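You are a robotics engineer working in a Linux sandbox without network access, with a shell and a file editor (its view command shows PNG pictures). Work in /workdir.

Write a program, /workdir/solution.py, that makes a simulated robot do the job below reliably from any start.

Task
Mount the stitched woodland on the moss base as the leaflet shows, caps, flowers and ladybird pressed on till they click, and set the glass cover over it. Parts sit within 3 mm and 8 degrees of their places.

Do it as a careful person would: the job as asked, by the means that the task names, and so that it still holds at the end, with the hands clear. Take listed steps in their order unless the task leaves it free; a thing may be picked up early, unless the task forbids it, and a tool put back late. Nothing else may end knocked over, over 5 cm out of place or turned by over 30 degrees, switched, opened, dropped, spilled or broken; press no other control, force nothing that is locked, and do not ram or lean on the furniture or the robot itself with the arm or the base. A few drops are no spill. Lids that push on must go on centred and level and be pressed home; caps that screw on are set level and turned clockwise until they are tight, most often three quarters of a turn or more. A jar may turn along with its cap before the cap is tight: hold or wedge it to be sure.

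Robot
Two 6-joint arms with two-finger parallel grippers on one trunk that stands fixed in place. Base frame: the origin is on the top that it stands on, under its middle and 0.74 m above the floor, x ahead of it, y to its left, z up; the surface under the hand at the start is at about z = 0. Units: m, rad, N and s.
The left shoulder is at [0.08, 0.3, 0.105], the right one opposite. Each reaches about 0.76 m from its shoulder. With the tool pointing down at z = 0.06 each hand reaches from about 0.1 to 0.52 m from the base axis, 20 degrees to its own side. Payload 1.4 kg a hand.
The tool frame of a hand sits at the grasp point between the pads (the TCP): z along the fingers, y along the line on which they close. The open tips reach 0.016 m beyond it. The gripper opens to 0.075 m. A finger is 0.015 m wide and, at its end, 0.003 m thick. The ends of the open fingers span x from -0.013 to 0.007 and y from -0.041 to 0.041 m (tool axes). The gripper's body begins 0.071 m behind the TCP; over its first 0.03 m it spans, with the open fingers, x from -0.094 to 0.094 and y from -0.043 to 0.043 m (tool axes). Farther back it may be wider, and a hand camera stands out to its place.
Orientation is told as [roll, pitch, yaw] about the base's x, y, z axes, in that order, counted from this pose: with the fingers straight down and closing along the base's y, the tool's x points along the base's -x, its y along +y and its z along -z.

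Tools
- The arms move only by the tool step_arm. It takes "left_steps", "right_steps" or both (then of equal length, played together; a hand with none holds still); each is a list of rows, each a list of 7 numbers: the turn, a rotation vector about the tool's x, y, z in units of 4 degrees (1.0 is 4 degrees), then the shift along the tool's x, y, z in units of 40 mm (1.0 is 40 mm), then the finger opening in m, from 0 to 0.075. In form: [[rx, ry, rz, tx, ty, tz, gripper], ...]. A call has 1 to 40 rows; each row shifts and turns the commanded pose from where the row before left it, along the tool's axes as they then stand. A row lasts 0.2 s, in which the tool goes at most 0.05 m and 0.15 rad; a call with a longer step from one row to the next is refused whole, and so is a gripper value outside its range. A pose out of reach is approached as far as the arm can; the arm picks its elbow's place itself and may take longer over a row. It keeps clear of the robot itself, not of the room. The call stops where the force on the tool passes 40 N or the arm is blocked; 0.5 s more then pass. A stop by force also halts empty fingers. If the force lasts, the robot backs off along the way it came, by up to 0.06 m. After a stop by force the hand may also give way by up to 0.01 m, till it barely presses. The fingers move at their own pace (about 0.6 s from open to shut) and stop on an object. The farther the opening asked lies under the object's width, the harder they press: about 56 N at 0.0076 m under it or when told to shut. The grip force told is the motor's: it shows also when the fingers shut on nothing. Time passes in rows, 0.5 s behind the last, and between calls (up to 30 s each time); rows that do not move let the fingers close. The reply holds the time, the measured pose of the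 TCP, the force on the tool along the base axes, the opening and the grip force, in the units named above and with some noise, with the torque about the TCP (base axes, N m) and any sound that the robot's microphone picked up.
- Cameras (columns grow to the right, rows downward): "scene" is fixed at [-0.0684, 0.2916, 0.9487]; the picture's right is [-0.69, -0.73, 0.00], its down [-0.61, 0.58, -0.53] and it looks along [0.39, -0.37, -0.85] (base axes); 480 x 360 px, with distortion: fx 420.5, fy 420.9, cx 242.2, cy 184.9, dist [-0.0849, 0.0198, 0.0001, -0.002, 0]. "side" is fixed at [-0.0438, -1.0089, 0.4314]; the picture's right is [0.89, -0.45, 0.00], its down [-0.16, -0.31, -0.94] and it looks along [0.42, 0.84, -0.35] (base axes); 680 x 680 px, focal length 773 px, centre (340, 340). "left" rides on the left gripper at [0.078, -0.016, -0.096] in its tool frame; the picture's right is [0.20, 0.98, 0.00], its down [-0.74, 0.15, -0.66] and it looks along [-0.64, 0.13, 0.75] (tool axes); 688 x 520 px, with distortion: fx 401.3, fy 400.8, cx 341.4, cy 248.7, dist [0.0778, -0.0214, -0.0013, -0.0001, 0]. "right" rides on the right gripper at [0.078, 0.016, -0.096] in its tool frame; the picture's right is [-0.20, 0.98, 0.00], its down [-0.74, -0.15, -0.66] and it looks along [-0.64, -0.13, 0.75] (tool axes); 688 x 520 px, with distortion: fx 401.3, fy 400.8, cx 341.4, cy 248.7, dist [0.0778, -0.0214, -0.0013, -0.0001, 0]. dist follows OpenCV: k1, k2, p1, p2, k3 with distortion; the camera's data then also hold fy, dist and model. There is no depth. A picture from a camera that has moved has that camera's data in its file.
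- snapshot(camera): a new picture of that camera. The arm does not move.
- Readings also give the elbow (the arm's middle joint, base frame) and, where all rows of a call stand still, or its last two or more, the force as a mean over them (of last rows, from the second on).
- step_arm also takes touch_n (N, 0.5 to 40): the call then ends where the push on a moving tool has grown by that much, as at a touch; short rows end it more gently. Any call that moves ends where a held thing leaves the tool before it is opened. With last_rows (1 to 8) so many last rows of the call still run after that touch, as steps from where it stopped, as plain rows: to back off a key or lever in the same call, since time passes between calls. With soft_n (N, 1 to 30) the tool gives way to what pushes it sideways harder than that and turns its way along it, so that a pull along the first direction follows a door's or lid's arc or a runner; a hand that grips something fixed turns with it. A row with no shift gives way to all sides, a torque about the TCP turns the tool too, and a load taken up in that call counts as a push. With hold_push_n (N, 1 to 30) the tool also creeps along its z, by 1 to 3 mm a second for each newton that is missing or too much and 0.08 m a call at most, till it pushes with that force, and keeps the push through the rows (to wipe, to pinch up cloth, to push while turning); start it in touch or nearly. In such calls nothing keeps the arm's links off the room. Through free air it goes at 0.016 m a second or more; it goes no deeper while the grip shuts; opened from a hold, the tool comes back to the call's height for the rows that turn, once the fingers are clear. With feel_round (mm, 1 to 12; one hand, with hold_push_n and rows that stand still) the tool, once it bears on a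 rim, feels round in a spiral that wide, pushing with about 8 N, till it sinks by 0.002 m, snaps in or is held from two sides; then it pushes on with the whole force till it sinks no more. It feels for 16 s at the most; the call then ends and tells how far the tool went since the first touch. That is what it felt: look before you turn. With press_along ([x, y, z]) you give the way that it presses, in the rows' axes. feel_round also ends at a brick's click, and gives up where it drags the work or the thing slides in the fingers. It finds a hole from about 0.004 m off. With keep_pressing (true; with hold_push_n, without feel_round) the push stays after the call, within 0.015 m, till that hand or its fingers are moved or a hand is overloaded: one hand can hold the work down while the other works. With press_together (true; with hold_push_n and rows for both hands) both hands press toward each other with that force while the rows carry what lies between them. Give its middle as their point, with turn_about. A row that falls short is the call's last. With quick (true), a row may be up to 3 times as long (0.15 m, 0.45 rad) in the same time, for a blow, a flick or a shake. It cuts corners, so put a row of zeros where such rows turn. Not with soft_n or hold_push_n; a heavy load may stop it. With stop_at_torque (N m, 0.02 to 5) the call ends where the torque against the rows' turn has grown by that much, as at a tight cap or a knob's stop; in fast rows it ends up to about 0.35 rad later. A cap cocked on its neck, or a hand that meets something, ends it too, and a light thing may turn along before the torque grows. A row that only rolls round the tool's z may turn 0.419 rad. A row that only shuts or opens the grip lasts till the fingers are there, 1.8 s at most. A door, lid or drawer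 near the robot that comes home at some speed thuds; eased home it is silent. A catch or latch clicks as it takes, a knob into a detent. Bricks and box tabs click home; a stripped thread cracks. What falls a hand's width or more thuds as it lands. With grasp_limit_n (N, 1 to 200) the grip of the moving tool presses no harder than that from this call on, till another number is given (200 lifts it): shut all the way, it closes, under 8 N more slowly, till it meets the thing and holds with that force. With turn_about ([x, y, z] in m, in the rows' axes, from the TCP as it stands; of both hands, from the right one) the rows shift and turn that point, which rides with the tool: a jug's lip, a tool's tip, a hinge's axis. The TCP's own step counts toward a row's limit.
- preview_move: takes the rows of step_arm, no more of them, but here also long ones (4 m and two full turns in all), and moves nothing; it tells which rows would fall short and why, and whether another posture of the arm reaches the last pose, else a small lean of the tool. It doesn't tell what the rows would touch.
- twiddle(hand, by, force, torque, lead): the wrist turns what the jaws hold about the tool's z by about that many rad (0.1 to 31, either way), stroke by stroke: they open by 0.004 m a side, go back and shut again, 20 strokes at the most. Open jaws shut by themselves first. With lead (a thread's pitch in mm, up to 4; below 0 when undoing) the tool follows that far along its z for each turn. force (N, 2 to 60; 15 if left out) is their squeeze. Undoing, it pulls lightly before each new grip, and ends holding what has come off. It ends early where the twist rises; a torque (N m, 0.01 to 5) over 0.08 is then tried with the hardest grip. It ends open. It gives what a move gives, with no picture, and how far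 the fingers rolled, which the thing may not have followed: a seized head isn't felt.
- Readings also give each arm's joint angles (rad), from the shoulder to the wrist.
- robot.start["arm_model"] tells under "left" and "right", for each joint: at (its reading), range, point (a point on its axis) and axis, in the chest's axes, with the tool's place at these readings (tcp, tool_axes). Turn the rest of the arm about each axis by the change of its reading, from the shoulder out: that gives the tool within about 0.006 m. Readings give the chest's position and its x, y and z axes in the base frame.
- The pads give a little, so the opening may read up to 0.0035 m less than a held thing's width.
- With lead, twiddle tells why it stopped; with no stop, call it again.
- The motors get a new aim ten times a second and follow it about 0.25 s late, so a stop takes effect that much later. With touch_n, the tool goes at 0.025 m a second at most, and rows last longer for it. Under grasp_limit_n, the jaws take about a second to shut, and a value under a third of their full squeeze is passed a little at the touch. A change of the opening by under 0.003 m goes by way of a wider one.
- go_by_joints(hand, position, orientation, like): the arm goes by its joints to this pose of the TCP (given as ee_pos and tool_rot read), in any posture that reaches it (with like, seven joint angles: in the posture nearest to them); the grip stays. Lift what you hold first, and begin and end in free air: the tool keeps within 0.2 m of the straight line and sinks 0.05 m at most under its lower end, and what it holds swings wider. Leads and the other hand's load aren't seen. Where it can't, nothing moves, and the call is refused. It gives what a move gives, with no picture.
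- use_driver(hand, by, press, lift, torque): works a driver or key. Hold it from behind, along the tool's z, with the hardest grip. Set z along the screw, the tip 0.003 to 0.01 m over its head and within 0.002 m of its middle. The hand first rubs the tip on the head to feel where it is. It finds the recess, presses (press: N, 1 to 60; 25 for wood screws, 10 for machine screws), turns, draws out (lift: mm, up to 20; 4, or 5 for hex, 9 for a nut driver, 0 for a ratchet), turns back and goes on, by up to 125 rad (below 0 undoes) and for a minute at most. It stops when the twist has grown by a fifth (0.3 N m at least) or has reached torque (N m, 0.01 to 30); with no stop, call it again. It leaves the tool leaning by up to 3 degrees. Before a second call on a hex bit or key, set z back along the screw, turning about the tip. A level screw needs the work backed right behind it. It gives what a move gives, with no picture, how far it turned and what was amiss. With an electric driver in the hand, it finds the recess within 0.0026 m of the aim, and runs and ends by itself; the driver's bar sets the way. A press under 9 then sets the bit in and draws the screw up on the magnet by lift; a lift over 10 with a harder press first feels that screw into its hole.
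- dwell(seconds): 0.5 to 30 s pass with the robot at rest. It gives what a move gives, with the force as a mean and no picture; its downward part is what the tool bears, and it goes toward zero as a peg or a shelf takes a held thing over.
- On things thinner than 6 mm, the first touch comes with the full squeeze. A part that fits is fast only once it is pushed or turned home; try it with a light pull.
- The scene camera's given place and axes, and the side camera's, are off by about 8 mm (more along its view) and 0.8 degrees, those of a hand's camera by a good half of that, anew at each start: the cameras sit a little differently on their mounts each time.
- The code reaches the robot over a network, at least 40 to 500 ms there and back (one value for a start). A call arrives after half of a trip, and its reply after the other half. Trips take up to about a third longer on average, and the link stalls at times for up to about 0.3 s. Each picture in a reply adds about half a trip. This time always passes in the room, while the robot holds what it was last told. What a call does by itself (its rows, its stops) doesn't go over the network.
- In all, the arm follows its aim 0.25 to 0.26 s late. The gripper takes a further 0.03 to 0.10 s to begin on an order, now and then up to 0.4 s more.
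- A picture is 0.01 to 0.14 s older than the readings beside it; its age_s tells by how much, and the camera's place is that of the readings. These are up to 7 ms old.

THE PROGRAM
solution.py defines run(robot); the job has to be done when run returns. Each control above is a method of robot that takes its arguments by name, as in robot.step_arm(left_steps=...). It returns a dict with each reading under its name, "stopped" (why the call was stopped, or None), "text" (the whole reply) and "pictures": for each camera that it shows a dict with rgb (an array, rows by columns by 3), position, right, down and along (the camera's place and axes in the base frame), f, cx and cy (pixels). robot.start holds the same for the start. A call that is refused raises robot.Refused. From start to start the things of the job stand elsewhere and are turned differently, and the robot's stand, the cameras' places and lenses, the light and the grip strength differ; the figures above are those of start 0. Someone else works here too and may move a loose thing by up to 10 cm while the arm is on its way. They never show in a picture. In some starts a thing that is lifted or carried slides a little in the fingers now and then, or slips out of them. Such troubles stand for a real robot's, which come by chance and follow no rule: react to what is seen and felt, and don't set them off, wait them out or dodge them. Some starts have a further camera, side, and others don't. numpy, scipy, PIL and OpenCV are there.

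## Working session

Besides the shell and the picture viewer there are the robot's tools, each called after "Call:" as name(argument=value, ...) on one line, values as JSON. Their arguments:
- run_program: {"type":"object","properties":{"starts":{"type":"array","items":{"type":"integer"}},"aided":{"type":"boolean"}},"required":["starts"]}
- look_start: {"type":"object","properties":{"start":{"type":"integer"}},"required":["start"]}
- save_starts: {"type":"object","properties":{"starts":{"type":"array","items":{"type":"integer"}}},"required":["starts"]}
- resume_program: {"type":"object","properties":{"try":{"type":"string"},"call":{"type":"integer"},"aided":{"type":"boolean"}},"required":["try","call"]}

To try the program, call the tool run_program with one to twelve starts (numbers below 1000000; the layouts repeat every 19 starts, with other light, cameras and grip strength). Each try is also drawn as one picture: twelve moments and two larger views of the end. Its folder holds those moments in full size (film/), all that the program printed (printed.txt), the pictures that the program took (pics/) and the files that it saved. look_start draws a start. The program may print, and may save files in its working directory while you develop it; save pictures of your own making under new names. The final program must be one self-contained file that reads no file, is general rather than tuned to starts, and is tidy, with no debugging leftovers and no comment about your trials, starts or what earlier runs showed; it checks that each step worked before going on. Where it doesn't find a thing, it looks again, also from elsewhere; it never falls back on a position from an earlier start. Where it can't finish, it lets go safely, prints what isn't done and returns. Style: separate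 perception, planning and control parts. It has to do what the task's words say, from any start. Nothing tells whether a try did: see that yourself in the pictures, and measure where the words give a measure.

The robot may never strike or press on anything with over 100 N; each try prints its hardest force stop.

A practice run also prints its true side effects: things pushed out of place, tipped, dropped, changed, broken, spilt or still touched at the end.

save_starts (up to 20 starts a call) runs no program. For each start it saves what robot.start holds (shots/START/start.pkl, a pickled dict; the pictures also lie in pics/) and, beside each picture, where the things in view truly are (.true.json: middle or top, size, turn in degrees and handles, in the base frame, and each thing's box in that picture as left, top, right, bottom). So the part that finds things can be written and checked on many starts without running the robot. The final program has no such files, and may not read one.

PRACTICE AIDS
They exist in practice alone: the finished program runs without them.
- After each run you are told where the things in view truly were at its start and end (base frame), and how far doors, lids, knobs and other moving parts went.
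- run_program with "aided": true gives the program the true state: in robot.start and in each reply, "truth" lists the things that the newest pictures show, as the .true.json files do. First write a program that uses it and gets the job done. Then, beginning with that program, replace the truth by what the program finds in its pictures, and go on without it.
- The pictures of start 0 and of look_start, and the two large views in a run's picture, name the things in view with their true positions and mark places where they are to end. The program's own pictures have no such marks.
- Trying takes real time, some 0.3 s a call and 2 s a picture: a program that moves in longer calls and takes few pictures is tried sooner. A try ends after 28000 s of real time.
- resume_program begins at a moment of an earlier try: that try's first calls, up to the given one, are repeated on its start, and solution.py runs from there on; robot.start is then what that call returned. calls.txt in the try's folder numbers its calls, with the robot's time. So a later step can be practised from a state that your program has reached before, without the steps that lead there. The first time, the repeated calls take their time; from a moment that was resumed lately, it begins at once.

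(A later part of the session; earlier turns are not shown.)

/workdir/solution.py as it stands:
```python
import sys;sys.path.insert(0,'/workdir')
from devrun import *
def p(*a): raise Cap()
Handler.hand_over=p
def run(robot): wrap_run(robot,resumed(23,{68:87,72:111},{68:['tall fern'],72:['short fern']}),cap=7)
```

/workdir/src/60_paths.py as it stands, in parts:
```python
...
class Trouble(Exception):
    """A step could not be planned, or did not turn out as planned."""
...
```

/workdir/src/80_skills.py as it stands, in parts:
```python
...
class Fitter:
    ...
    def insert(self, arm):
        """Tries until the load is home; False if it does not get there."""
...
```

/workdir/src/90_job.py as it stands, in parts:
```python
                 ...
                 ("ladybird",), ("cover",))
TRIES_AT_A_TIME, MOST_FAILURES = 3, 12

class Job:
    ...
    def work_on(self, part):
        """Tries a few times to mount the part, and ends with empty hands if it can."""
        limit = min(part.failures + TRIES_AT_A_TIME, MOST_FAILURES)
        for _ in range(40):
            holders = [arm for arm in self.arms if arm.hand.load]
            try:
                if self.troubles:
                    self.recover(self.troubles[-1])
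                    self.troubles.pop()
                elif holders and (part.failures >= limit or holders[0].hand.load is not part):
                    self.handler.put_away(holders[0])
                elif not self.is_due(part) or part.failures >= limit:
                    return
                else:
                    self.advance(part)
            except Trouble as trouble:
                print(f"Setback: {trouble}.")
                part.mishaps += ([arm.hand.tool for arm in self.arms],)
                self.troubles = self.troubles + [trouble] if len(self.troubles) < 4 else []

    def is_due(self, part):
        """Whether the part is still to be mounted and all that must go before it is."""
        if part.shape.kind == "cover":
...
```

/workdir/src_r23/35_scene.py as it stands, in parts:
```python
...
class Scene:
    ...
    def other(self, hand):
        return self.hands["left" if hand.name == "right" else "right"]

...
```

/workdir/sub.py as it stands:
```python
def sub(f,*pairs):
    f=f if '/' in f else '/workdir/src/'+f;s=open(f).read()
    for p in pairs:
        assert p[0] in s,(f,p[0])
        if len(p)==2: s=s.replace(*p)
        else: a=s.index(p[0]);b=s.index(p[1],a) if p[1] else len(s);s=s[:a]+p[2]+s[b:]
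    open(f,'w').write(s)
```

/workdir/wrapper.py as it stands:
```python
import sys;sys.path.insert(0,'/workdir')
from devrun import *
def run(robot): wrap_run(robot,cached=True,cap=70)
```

```bash
cd /workdir && cat src/80_skills.py; cat devrun.py
```

```text
# =============================================================================================
# Control: handling the parts
# =============================================================================================

LIGHT_PUSH, FIRM_PUSH = 13, 23       # N

# Where a part is offered to its seat in successive tries: towards the camera, and across.
OFFERS = MM * np.array([[0, 0], [0, 0], [-1.8, 0], [1.8, 0], [-3.6, 0], [3.6, 0], [0, 1.8],
                        [0, -1.8]])
BESIDE = MM * np.array([0, 5])


class Handler:
    """Picks parts up, passes them on and puts them down."""

    def __init__(self, scene, arms, watcher, rng):
        self.scene, self.arms, self.watcher, self.rng = scene, arms, watcher, rng

    def give_up_grip(self, arm, part, grip, tool, reason):
        with suppress(Trouble):
            arm.glide(tool @ grip.retreat)
        raise Lost(f"the {arm.name} hand {reason} the {part.name}", part)

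    def move_in(self, arm, part, grip, tool, depth=0.0):
        """Moves the open fingers round the part, and then that far down to feel for the ground."""
        way = [tool @ grip.retreat @ shift(4 * MM * Z), tool]
        with suppress(Trouble):
            arm.glide(*way, *[shift(-Z * depth) @ tool] * bool(depth))
        miss = apply(arm.hand.tool - tool, PADS)
        if norm(np.r_[miss[:2], max(miss[2], -miss[2] - depth)]) > 0.012:
            self.give_up_grip(arm, part, grip, tool, "came against something by")

    def reach_round(self, arm, part, grip, tool):
        """Moves the open fingers round a resting part; returns the tool pose at which to shut.

        Beside a low part the tips feel for the ground, which tells the part's height best.
        """
        tips = finger_corners(arm.fingers)
        ground = apply(part.pose, part.shape.corners)[:, 2].min()
        over = apply(tool, tips)[:, 2].min() - ground
        if over > 8 * MM or self.scene.is_engaged(part):
            self.move_in(arm, part, grip, tool)
            return tool
        self.move_in(arm, part, grip, tool, over + 7 * MM)
        higher = apply(arm.hand.tool, tips)[:, 2].min() + 0.5 * MM - ground
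        if higher > 7 * MM:
            self.give_up_grip(arm, part, grip, tool, "came down on something by")
        part.pose, tool = shift(Z * higher) @ [part.pose, tool]
        return self.line_up(arm, part, grip, tool)

    def line_up(self, arm, part, grip, tool):
        """The tool pose at which to shut, corrected by a look at the part between the fingers."""
        arm.settle(tool, PADS, 2 * MM)
        view = arm.look()
        seen = fit_pose(part.shape, [view], part.pose, NEARLY_KNOWN, reaches=(12, 8, 4, 2, 2))
        if agreement(part.shape, [view], seen) > 0.45:
            pads = apply(inverse(part.pose) @ tool, PADS)
            tool, part.pose = shift(apply(seen - part.pose, pads) * [1, 1, 0]) @ tool, seen
        elif is_absent(part.shape, [view], part.pose) \
                and not is_screened(part.shape, view, part.pose):
            self.give_up_grip(arm, part, grip, tool, "has lost sight of")
        return tool

    def close_on(self, arm, part, grip, tool, rise=0.0):
        """Shuts the fingers at the tool pose and checks what they hold."""
        hand = arm.hand
        arm.settle(tool, PADS, 1.4 * MM)
        x, _, z = apply(inverse(hand.tool) @ shift(-Z * rise) @ tool, PADS) - PADS
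        with suppress(Trouble):                      # the jolt may count as a stop by force
            arm.set_fingers(0)
        if not -4.2 * MM < hand.opening - grip.width < 5 * MM:
            arm.set_fingers(max(grip.width, hand.opening) + 0.012)
            self.give_up_grip(arm, part, grip, tool, "did not get hold of")
        hand.load, hand.grip, hand.certainty, arm.clicked = part, grip, 0.0, part.clicked
        hand.hold = shift([x, 0, z]) @ inverse(grip.pose)

    def let_go(self, arm, opening):
        """Opens the fingers and draws them back from the part."""
        hand, part = arm.hand, arm.hand.load
        arm.relax()
        arm.set_fingers(opening)
        part.pose, hand.load = hand.tool @ hand.hold, None
        with suppress(Trouble):
            arm.glide(hand.tool @ hand.grip.retreat, pace=8 * MM)

    def pick(self, arm, part, grip, reach):
        """Takes hold of the part and lifts it, unless it is already partly in its seat."""
        hand, cover = arm.hand, self.scene.part("cover")
        before = part.pose
        if not cover.mounted and cover.pose is not None \
                and norm(reach.tool[:2, 3] - cover.pose[:2, 3]) < COVER_RADIUS + 0.15:
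            self.watcher.check_on(cover)
        self.arms.ready_fingers(arm, reach.opening)
        self.arms.go(arm, hand.kinematics.motors(reach.tool @ grip.retreat))
        if part is not cover:
            self.watcher.confirm(part, arm.look(), CLOSE_AT_HAND)
        tool = self.reach_round(arm, part, grip, part.pose @ inverse(before) @ reach.tool)
        self.close_on(arm, part, grip, tool, reach.rise)
        if part is cover or not self.scene.is_engaged(part):
            arm.glide(shift(part.shape.lift) @ hand.tool, pace=8 * MM)
            part.pose = hand.tool @ hand.hold
            if part is not cover:
                self.watcher.measure_load(hand, [arm.look()])

    def reach_for(self, hand, pose):
        """How the hand can leave its load, as it holds it, at the pose."""
        reach = plan_reaches(self.scene, hand, hand.load, pose, [present_grip(hand)])[0]
        if reach.tool is None:
            raise NoWay(f"no room for the {hand.name} hand to put the {hand.load.name} down")
        return reach

    def carry_over(self, arm, reach):
        hand = arm.hand
        self.arms.go(arm, hand.kinematics.motors(shift(hand.load.shape.lift) @ reach.tool))

    def lower(self, arm, reach):
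        """Leaves the load on the table, and looks how it has come to lie."""
        hand, part = arm.hand, arm.hand.load
        self.carry_over(arm, reach)
        arm.glide(shift(6 * MM * Z) @ reach.tool, shift(-4 * MM * Z) @ reach.tool)
        self.let_go(arm, reach.opening)
        part.pose = shift(-Z * apply(part.pose, part.shape.corners)[:, 2].min()) @ part.pose
        if part.shape.kind == "cover":
            self.watcher.check_on(part)
        else:
            self.watcher.confirm(part, arm.look())

    def set_down(self, arm, spot):
        self.lower(arm, self.reach_for(arm.hand, spot))

    def put_away(self, arm):
        """Sets the load down wherever, and in whichever way, that can be done."""
        hand, part = arm.hand, arm.hand.load
        for rest in np.roll(part.shape.rests, -part.shape.has_peg, 0):
            for spot in free_spots(self.scene, part, rest, [hand], self.rng)[:15]:
                with suppress(NoWay):
                    return self.set_down(arm, spot)
        self.lower(arm, plan_release(self.scene, hand, self.rng))
        raise Lost(f"the {part.name} had to be left to topple", part)

    def slide(self, part, push):
        """Moves the part over the table with the finger tips, and looks where it has got to."""
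        arm, before = self.arms.of[push.hand], part.middle
        self.arms.ready_fingers(arm, push.opening)
        self.arms.go(arm, push.hand.kinematics.motors(shift(PUSH_LIFT) @ push.way[0]))
        self.watcher.confirm(part, arm.look(), CLOSE_AT_HAND)
        way, before = shift(part.middle - before) @ push.way, part.middle
        arm.glide(shift(-9 * MM * Z) @ way[0])
        way = shift(Z * ((push.hand.tool - way[0])[2, 3] + push.hover)) @ way
        part.pose, back = push.spot, 0.012 * unit((way[0] - way[-1])[:3, 3])
        with suppress(Trouble):
            arm.glide(*way, *shift([back, back + PUSH_LIFT]) @ way[-1])
        self.watcher.seek_again(part)
        if part.pose is not None and norm(part.middle - before) < 0.012:
            raise Trouble(f"the {part.name} did not come along with the fingers")

    def hand_over(self, giver, grips):
        taker, part = giver.partner, giver.hand.load
        for grip in grips:
            meeting = plan_meeting(self.scene, giver.hand, giver.hand.hold @ grip.pose, self.rng)
            if meeting is not None:
                break
        else:
            raise Trouble(f"the hands cannot meet at the {part.name}")
        self.arms.go(giver, meeting)
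        self.arms.ready_fingers(taker, grip.width + 0.016)
        planned = giver.hand.tool @ giver.hand.hold @ grip.pose
        self.arms.travel(taker, taker.hand.kinematics.motors(planned @ grip.retreat))
        view = taker.look()
        self.watcher.measure_load(giver.hand, [giver.look(), view])
        if norm(turn_vector(inverse(planned) @ part.pose @ grip.pose)) > 10 * DEG:
            raise Trouble(f"the {part.name} has swung round in the {giver.name} hand")
        view.doubt = 0.1
        tool = fit_pose(part.shape, [view], part.pose, OFFERED) @ grip.pose
        giver.hand.certainty = 0.0                   # the taker may brush against the part
        self.move_in(taker, part, grip, tool)
        self.close_on(taker, part, grip, tool)
        self.let_go(giver, giver.hand.opening + 9 * MM)
        self.watcher.measure_load(taker.hand, [taker.look(), giver.look()])


class Fitter:
    """Puts the part that a hand holds in its seat."""

    def __init__(self, scene, arms, watcher, handler):
        self.scene, self.arms, self.watcher, self.handler = scene, arms, watcher, handler

    def tool_for(self, hand, height):
        """The tool pose that puts the load upright at the height over its seat."""
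        goal = hand.load.shape.nearest_alike(self.scene.seat(hand.load), hand.tool @ hand.hold)
        return goal @ shift(Z * height) @ inverse(hand.hold)

    def offset(self, hand):
        """Where the load's foot is in the frame of its seat."""
        return (inverse(self.scene.seat(hand.load)) @ hand.tool @ hand.hold)[:3, 3]

    def observe(self, arm):
        """A view in which the base and the arm's load are measured anew."""
        if arm.hand.load.shape.kind == "cover":
            view = self.watcher.watch_base(arm.partner)
            self.watcher.measure_cover(arm.hand, view)
        else:
            view = self.watcher.watch_base(arm)
            self.watcher.measure_load(arm.hand, [view])
        return view

    def offer_up(self, arm, offer, hover, depth):
        """Lines the load up over the mouth of its seat, and dips it that deep into the mouth.

        Returns the view by which it went.
        """
        hand, entry = arm.hand, arm.hand.load.shape.entry
        for _ in range(4):
            view = self.observe(arm)
            foot, across = hand.hold[:3, 3], hand.tool[:3, 1]
            slope = arm.dip_slope(foot) / arm.dip_slope(foot)[2]
            tool = (shift(hover * slope + offer @ [np.cross(Z, across), across])
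                    @ self.tool_for(hand, entry))
            swing = norm(turn_vector(inverse(tool) @ hand.tool))
            if swing > 10 * DEG:
                raise Trouble(f"the {hand.load.name} has turned against its seat")
            if swing < 3 * DEG and norm(apply(tool - hand.tool, foot)) < 5 * MM:
                break
            arm.glide(tool)
        arm.settle(tool, foot, 0.45 * MM, np.eye(3) - 0.9 * np.outer(slope, Z))
        arm.dip(foot, self.offset(hand)[2] - entry + depth)
        return view

    def correct_by_touch(self, hand, view):
        """Corrects the hold along the line of sight, given that the load rests on its seat's rim.

        Returns by how much.
        """
        load = hand.tool @ hand.hold
        sight = unit(load[:3, 3] - view.eye)
        too_high = np.clip(self.offset(hand)[2] - hand.load.shape.entry, -0.01, 0.01)
        hand.hold = inverse(hand.tool) @ shift(sight * too_high / max(-sight[2], 0.8)) @ load
        return abs(too_high)

    def touch_down(self, arm):
        """Rests the load beside the mouth of its seat, to feel how far it is from the camera."""
        for _ in range(3):
            self.offer_up(arm, BESIDE, 6 * MM, 12 * MM)
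            arm.relax()
            correction = self.correct_by_touch(arm.hand, self.watcher.glance_at_base(arm))
            arm.dip(arm.hand.hold[:3, 3], -6 * MM)
            if correction < 4.5 * MM:
                return True
        return False

    def is_stuck(self, arm):
        """Tries with a light pull whether the load is caught in its seat; lifts it a bit if not."""
        arm.relax()
        height = self.offset(arm.hand)[2]
        arm.dip(arm.hand.hold[:3, 3], -6 * MM)
        return self.offset(arm.hand)[2] < height + 2 * MM

    def has_entered(self, arm):
        """Whether the load has clicked, or its peg is well down in the socket."""
        if arm.hand.load.shape.snaps_on:
            return arm.clicked
        arm.relax()
        self.watcher.glance_at_base(arm)
        return self.offset(arm.hand)[2] < 0.55 * PEG_LENGTH

    def press_home(self, arm, rounds):
        arm.press(FIRM_PUSH, rounds)
        return self.has_entered(arm)

    def try_seat(self, arm, offer):
        """Offers the load to its seat once and presses it home if it enters; True if it did."""
        snaps_on, arm.clicked = arm.hand.load.shape.snaps_on, False
        self.offer_up(arm, offer, 4 * MM, 9 * MM)
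        arm.press(LIGHT_PUSH, 2)
        if snaps_on and (arm.clicked or self.press_home(arm, 1)):
            return True
        if self.has_entered(arm):
            arm.press(FIRM_PUSH, 1)
            return True
        return self.is_stuck(arm) and self.press_home(arm, 3)

    def insert(self, arm):
        """Tries until the load is home; False if it does not get there."""
        if arm.hand.load.shape.snaps_on and self.try_seat(arm, OFFERS[0]):
            return True
        hold = arm.hand.hold
        if self.touch_down(arm):
            return any(self.try_seat(arm, offer) for offer in OFFERS)
        arm.hand.hold = hold
        return False

    def withdraw_load(self, arm):
        """Lifts the load clear of its seat; if it is caught there, presses it home instead."""
        hand, part = arm.hand, arm.hand.load
        if not hand.bears_weight and self.offset(hand)[2] < part.shape.entry \
                and self.is_stuck(arm) and self.press_home(arm, 3):
            self.release(arm, hand.opening + 9 * MM)
        else:
            arm.glide(shift(part.shape.lift - Z * self.offset(hand)[2]) @ hand.tool)
            part.pose = hand.tool @ hand.hold

    def mount(self, arm):
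        hand, part = arm.hand, arm.hand.load
        if self.scene.is_engaged(part):
            return self.withdraw_load(arm)
        reach = self.handler.reach_for(hand, self.scene.seat(part))
        self.handler.carry_over(arm, reach)
        if not self.insert(arm):
            arm.glide(self.tool_for(hand, part.shape.lift[2]))
            raise Slipped(f"the {part.name} did not go home")
        self.release(arm, reach.opening)

    def release(self, arm, opening):
        """Lets go of a part in its seat, and looks whether it sits."""
        part = arm.hand.load
        self.handler.let_go(arm, opening)
        part.pose = part.shape.nearest_alike(self.scene.seat(part), part.pose)
        part.clicked = part.shape.snaps_on and arm.clicked
        part.mounted = self.scene.is_seated(part)
        if part.shape.kind == "cover":
            self.arms.withdraw()
            self.watcher.check_cover(part)
        else:
            self.watcher.check_seated(part, self.watcher.glance_at_base(arm))

    def post(self, observer):
        """Sends an arm to where it sees the base and the space over it."""
        lines, middle = [], self.scene.base[:3, 3]
        targets = middle + [0 * Z, 0.08 * Z]
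        self.arms.ready_fingers(observer, 0)
        for elevation, squint in ((0.75, 0), (0.9, 0), (0.75, 0.4), (0.6, 0.4), (0.9, 0.55)):
            if self.arms.aim_camera(observer, targets, liking_for(elevation, lines), (0.3, 0.7),
                                    self.scene.parts, 0.06, squint):
                view = observer.look()
                if locate_base(view, self.scene.base, self.watcher.moss) is not None:
                    return
                lines.append(view.eye - middle)
        raise BaseMoved("the moss base does not show under the cover")

    def try_cover(self, arm, offer):
        """Lowers the cover onto the base once; True if its rim went round the moss."""
        hand, shape = arm.hand, arm.hand.load.shape
        view = self.offer_up(arm, offer, 6 * MM, 4 * MM)
        arm.glide(self.tool_for(hand, 7 * MM), self.tool_for(hand, 0), pace=3 * MM,
                  force=-Z * shape.weight)
        if self.offset(hand)[2] < shape.entry / 2:
            return True
        self.correct_by_touch(hand, view)
        arm.glide(shift(0.012 * Z) @ hand.tool)
        return False

    def set_cover(self, arm):
        """Lowers the cover over the woodland in stages, watched by the other hand's camera."""
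        hand, cover = arm.hand, arm.hand.load
        reach = self.handler.reach_for(hand, self.scene.seat(cover))
        self.handler.carry_over(arm, reach)
        self.post(arm.partner)
        for height in (0.135, 0.08, 0.03):
            self.observe(arm)
            arm.glide(self.tool_for(hand, self.offset(hand)[2]), self.tool_for(hand, height))
        if not any(self.try_cover(arm, offer) for offer in OFFERS):
            raise Slipped("the cover did not go down round the moss")
        self.release(arm, reach.opening)


"""tracing wrapper round sol.py for practice runs"""
from dev0 import *
import shutil,sol,copy,functools,traceback
ST=dict(n=0,clock=0.,depth=0,job=None,truth=None,views=[],calls=[],f=None,tag='',save=True,robot=None)
def tr(*a):
    if ST['f'] is None: ST['f']=open('trace.txt','a',buffering=1)
    print('%4d %6.1f %5.0f'%(ST['n'],ST['clock'],time.process_time()),' '*ST['depth'],*a,file=ST['f'])
def mm(v): return np.round(np.asarray(v)/MM,1)
def ps(T): return '%s r%s'%(mm(T[:3,3]),np.round(turn_vector(T)/DEG,1))
T0=time.time()
class Cap(Exception): pass
class Rob:
    def __init__(s,robot): s.robot=robot;s.Refused=robot.Refused;s.start=robot.start;ST['truth']=robot.start.get('truth');ST['robot']=s
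    def __getattr__(s,k):
        def f(**a):
            ST['n']+=1
            if time.time()-T0>ST.get('cap',20)*60 or os.path.exists('/workdir/STOP'): raise Cap()
            try: r=getattr(s.robot,k)(**a)
            except s.Refused as e: tr('REFUSED',k,str(e)[:200]);raise
            if r.get('truth'): ST['truth']=r['truth']
            ST['clock']=r.get('clock',ST['clock'])
            if k!='snapshot':
                ST['reply']=r
                ST['calls'].append((ST['n'],k,a,{x:y for x,y in r.items() if x not in('pictures','truth')}))
                extra=[l for l in r['text'].splitlines() if not re.match(r'(left|right)_|clock|chest',l)]
                if r.get('stopped') or any(re.search('sound|hear|click|thud|reach|left the|slid|leant',l) for l in extra): tr('!!',k,r.get('stopped'),' | '.join(extra)[:300])
            return r
        return f
def traced(cls,name,show=lambda *a,**k:'',after=None):
    old=getattr(cls,name)
    @functools.wraps(old)
    def f(*a,**k):
        tr('>',name,show(*a,**k));ST['depth']+=1;tag=ST['tag'];ST['tag']=tag+'/'+name
        try:
            r=old(*a,**k)
            if after: tr('=',after(r,*a,**k))
            return r
        except Exception as e: tr('X',name,type(e).__name__,e);raise
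        finally: ST['depth']-=1;ST['tag']=tag
    setattr(cls,name,f)
def noted(cls,name,after):
    old=getattr(cls,name)
    @functools.wraps(old)
    def f(*a,**k):
        r=old(*a,**k);tr(name,after(r,*a,**k));return r
    setattr(cls,name,f)
def state(S):
    return dict(base=S.base,holder=S.holder,poses={p.name:None if p.pose is None else p.pose.copy() for p in S.parts},mounted=[p.name for p in S.parts if p.mounted],
        hands={n:dict(q=h.q,opening=h.opening,load=h.load and h.load.name,hold=h.hold,grip=h.grip,errors=h.kinematics.errors,balance=h.balance) for n,h in S.hands.items()})
_look=Arm.look
def look(s):
    v=_look(s);k=v.k=len(ST['views']);c=copy.copy(v);c.rgb=None
    if ST['save']: os.makedirs('v',exist_ok=True);cv2.imwrite('v/%03d.png'%k,v.rgb[...,::-1],[cv2.IMWRITE_PNG_COMPRESSION,1])
    ST['views'].append(dict(v=c,tag=ST['tag'],n=ST['n'],truth=ST['truth'],state=state(ST['job'].scene)));tr('look',s.name,'#%d'%k)
    with open('views.pkl','ab') as f: pickle.dump(ST['views'][-1],f)
    return v
Arm.look=look
def rs(r): return 'cost %.1f %s %s %s%s%s'%(r.cost,r.hand and r.hand.name,r.grip and gs(r.grip),'pick ' if r.pick else '','spot ' if r.spot is not None else '','takers' if r.takers else '')
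def gs(g): return '%d/%d/%d'%(g.width/MM,apply(g.pose,Z*.011)[2]/MM+.5,np.round(np.arctan2(g.pose[2,0],-g.pose[2,2])/DEG))
def frc(a): return 'F%s w%.1f'%(np.array(ST['reply'][a.name+'_contact_force']),a.hand.opening/MM)
exec(open('/workdir/traces.py').read())
def cache_name(): return '/workdir/cache/%d.pkl'%startno()
def save_cache(job):
    S=job.scene;os.makedirs('/workdir/cache',exist_ok=True)
    pickle.dump(dict(state(S),clutter=S.clutter.astype('f2'),moss=job.watcher.moss),open(cache_name(),'wb'))
def restore(S,d):
    S.base,S.holder=d['base'],d['holder']
    if 'clutter' in d: S.clutter=d['clutter'].astype('f4')
    for p in S.parts: p.pose=d['poses'][p.name];p.mounted=p.name in d['mounted']
    for n,h in S.hands.items(): h.kinematics=Kinematics(h.side,d['hands'][n]['errors']);h.balance=d['hands'][n]['balance']
_init=Job.__init__
def init(s,robot): _init(s,robot);ST['job']=s
Job.__init__=init
_survey=Watcher.survey
def survey(s):
    if ST.get('cached') and os.path.exists(cache_name()):
        d=pickle.load(open(cache_name(),'rb'));s.scene.set_clutter(unknown_clutter())
        for arm in s.arms: arm.follow([arm.aim-[0,.5,.05,0,0,0]]);s.arms.park(arm)
        restore(s.scene,d);s.moss=d['moss'];s.scene.sought=[]
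    else: _survey(s);save_cache(ST['job'])
    shutil.copy(cache_name(),'cache.pkl')
    tr('missing',[p.name for p in s.scene.parts if p.pose is None])
Watcher.survey=survey
def wrap_run(robot,f=None,**o):
    global T0;T0=time.time();ST.update(o)
    try: (f or sol.run)(Rob(robot))
    except Cap: print('CAP')
    except Exception: tr(traceback.format_exc());print(traceback.format_exc()[-300:]);open('/workdir/STOP','w')
    finally: pickle.dump(dict(calls=ST['calls'],state=state(ST['job'].scene)),open('end.pkl','wb'));import resource;print('cpu %.0f views %d rss %d'%(time.process_time(),len(ST['views']),resource.getrusage(0).ru_maxrss/1024))
def _pr(*a):
    tr('PRINT',*a);ST['np']=ST.get('np',0)+1
    if ST['np']<=5 or not a[0].startswith('Setback'): print(str(a[0])[:110])
    if ST['np']>40: raise Cap()
sol.print=_pr
def resumed(run,ks,names):
    """a run function that takes the scene from view ks[start] of an earlier run and works on the named parts"""
    def f(robot):
        import rl
        s=startno();d=rl.rdir(run,s);c=pickle.load(open(d+'/cache.pkl','rb'));st=rl.views(d)[ks[s]]['state']
        job=Job(robot);restore(job.scene,dict(st,clutter=c['clutter']));job.watcher.moss=c['moss'];job.scene.sought=[]
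        for p in job.scene.parts: p.clicked=p.mounted and p.shape.snaps_on
        for n in names[s]: job.work_on(job.scene.part(n));print(n,job.scene.part(n).mounted)
        job.finish()
    return f
```

```bash
cd /workdir && cat > tmp/e.py <<'EOF'
import sys;sys.path.insert(0,'/workdir')
from sub import sub
sub('90_job.py',
("TRIES_AT_A_TIME, MOST_FAILURES = 3, 12","TRIES_AT_A_TIME, MOST_FAILURES, MOST_SETBACKS = 3, 12, 36"),
("""                self.troubles = self.troubles + [trouble] if len(self.troubles) < 4 else []
""","""                self.troubles = self.troubles + [trouble] if len(self.troubles) < 4 else []
                if sum(other.failures for other in self.scene.parts) > MOST_SETBACKS:
                    raise Trouble("there have been too many setbacks") from trouble
"""))
EOF
python3 tmp/e.py && python3 build.py && grep -n "failures\|mishaps" src/*.py | head -30; (time timeout 560 python3 dry.py 74) 2>&1 | tail -15; rm -f STOP
```

```text
src/30_kit.py:245:    mishaps: tuple = ()              # the poses of both tools at each time that it gave trouble
src/30_kit.py:248:    def failures(self):
src/30_kit.py:249:        return len(self.mishaps)
src/62_grips.py:96:               for pair in part.mishaps for tool in pair)
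src/62_grips.py:369:            routes += [Route(pick.cost + self.rng.uniform(0, 0.5 * part.failures), hand, grip, pick)
src/62_grips.py:443:        if is_far and part.pose[2, 2] < 0.5 and part.failures % 2 == 0:
src/90_job.py:57:        return [self.scene.bearer(part)] if part.failures and self.scene.bearer(part) else []
src/90_job.py:106:        limit = min(part.failures + TRIES_AT_A_TIME, MOST_FAILURES)
src/90_job.py:113:                elif holders and (part.failures >= limit or holders[0].hand.load is not part):
src/90_job.py:115:                elif not self.is_due(part) or part.failures >= limit:
src/90_job.py:121:                part.mishaps += ([arm.hand.tool for arm in self.arms],)
src/90_job.py:123:                if sum(other.failures for other in self.scene.parts) > MOST_SETBACKS:
== layout 74
The woodland is mounted and covered.
cpu 20 views 148 rss 146
sim 829 s, 322 calls, 148 pics, cpu 20, wall est 22 min

real	0m20.328s
user	0m20.193s
sys	0m0.175s
```

```bash
cd /workdir && cp wrapper.py solution.py && rm -f STOP && rm -rf src_r29 && cp -r src src_r29 && ls cache | tr '\n' ' ' ; df -h . | tail -1
```

```text
0.pkl 1.pkl 10.pkl 11.pkl 12.pkl 13.pkl 14.pkl 15.pkl 16.pkl 17.pkl 18.pkl 19.pkl 2.pkl 20.pkl 21.pkl 22.pkl 26.pkl 3.pkl 30.pkl 31.pkl 34.pkl 35.pkl 36.pkl 37.pkl 4.pkl 40.pkl 41.pkl 42.pkl 43.pkl 44.pkl 45.pkl 46.pkl 47.pkl 48.pkl 49.pkl 5.pkl 50.pkl 51.pkl 52.pkl 54.pkl 6.pkl 65.pkl 66.pkl 67.pkl 68.pkl 69.pkl 7.pkl 70.pkl 71.pkl 72.pkl 73.pkl 74.pkl 75.pkl 76.pkl 8.pkl 9.pkl /dev/vda        252G   26G   57G  31% /
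```

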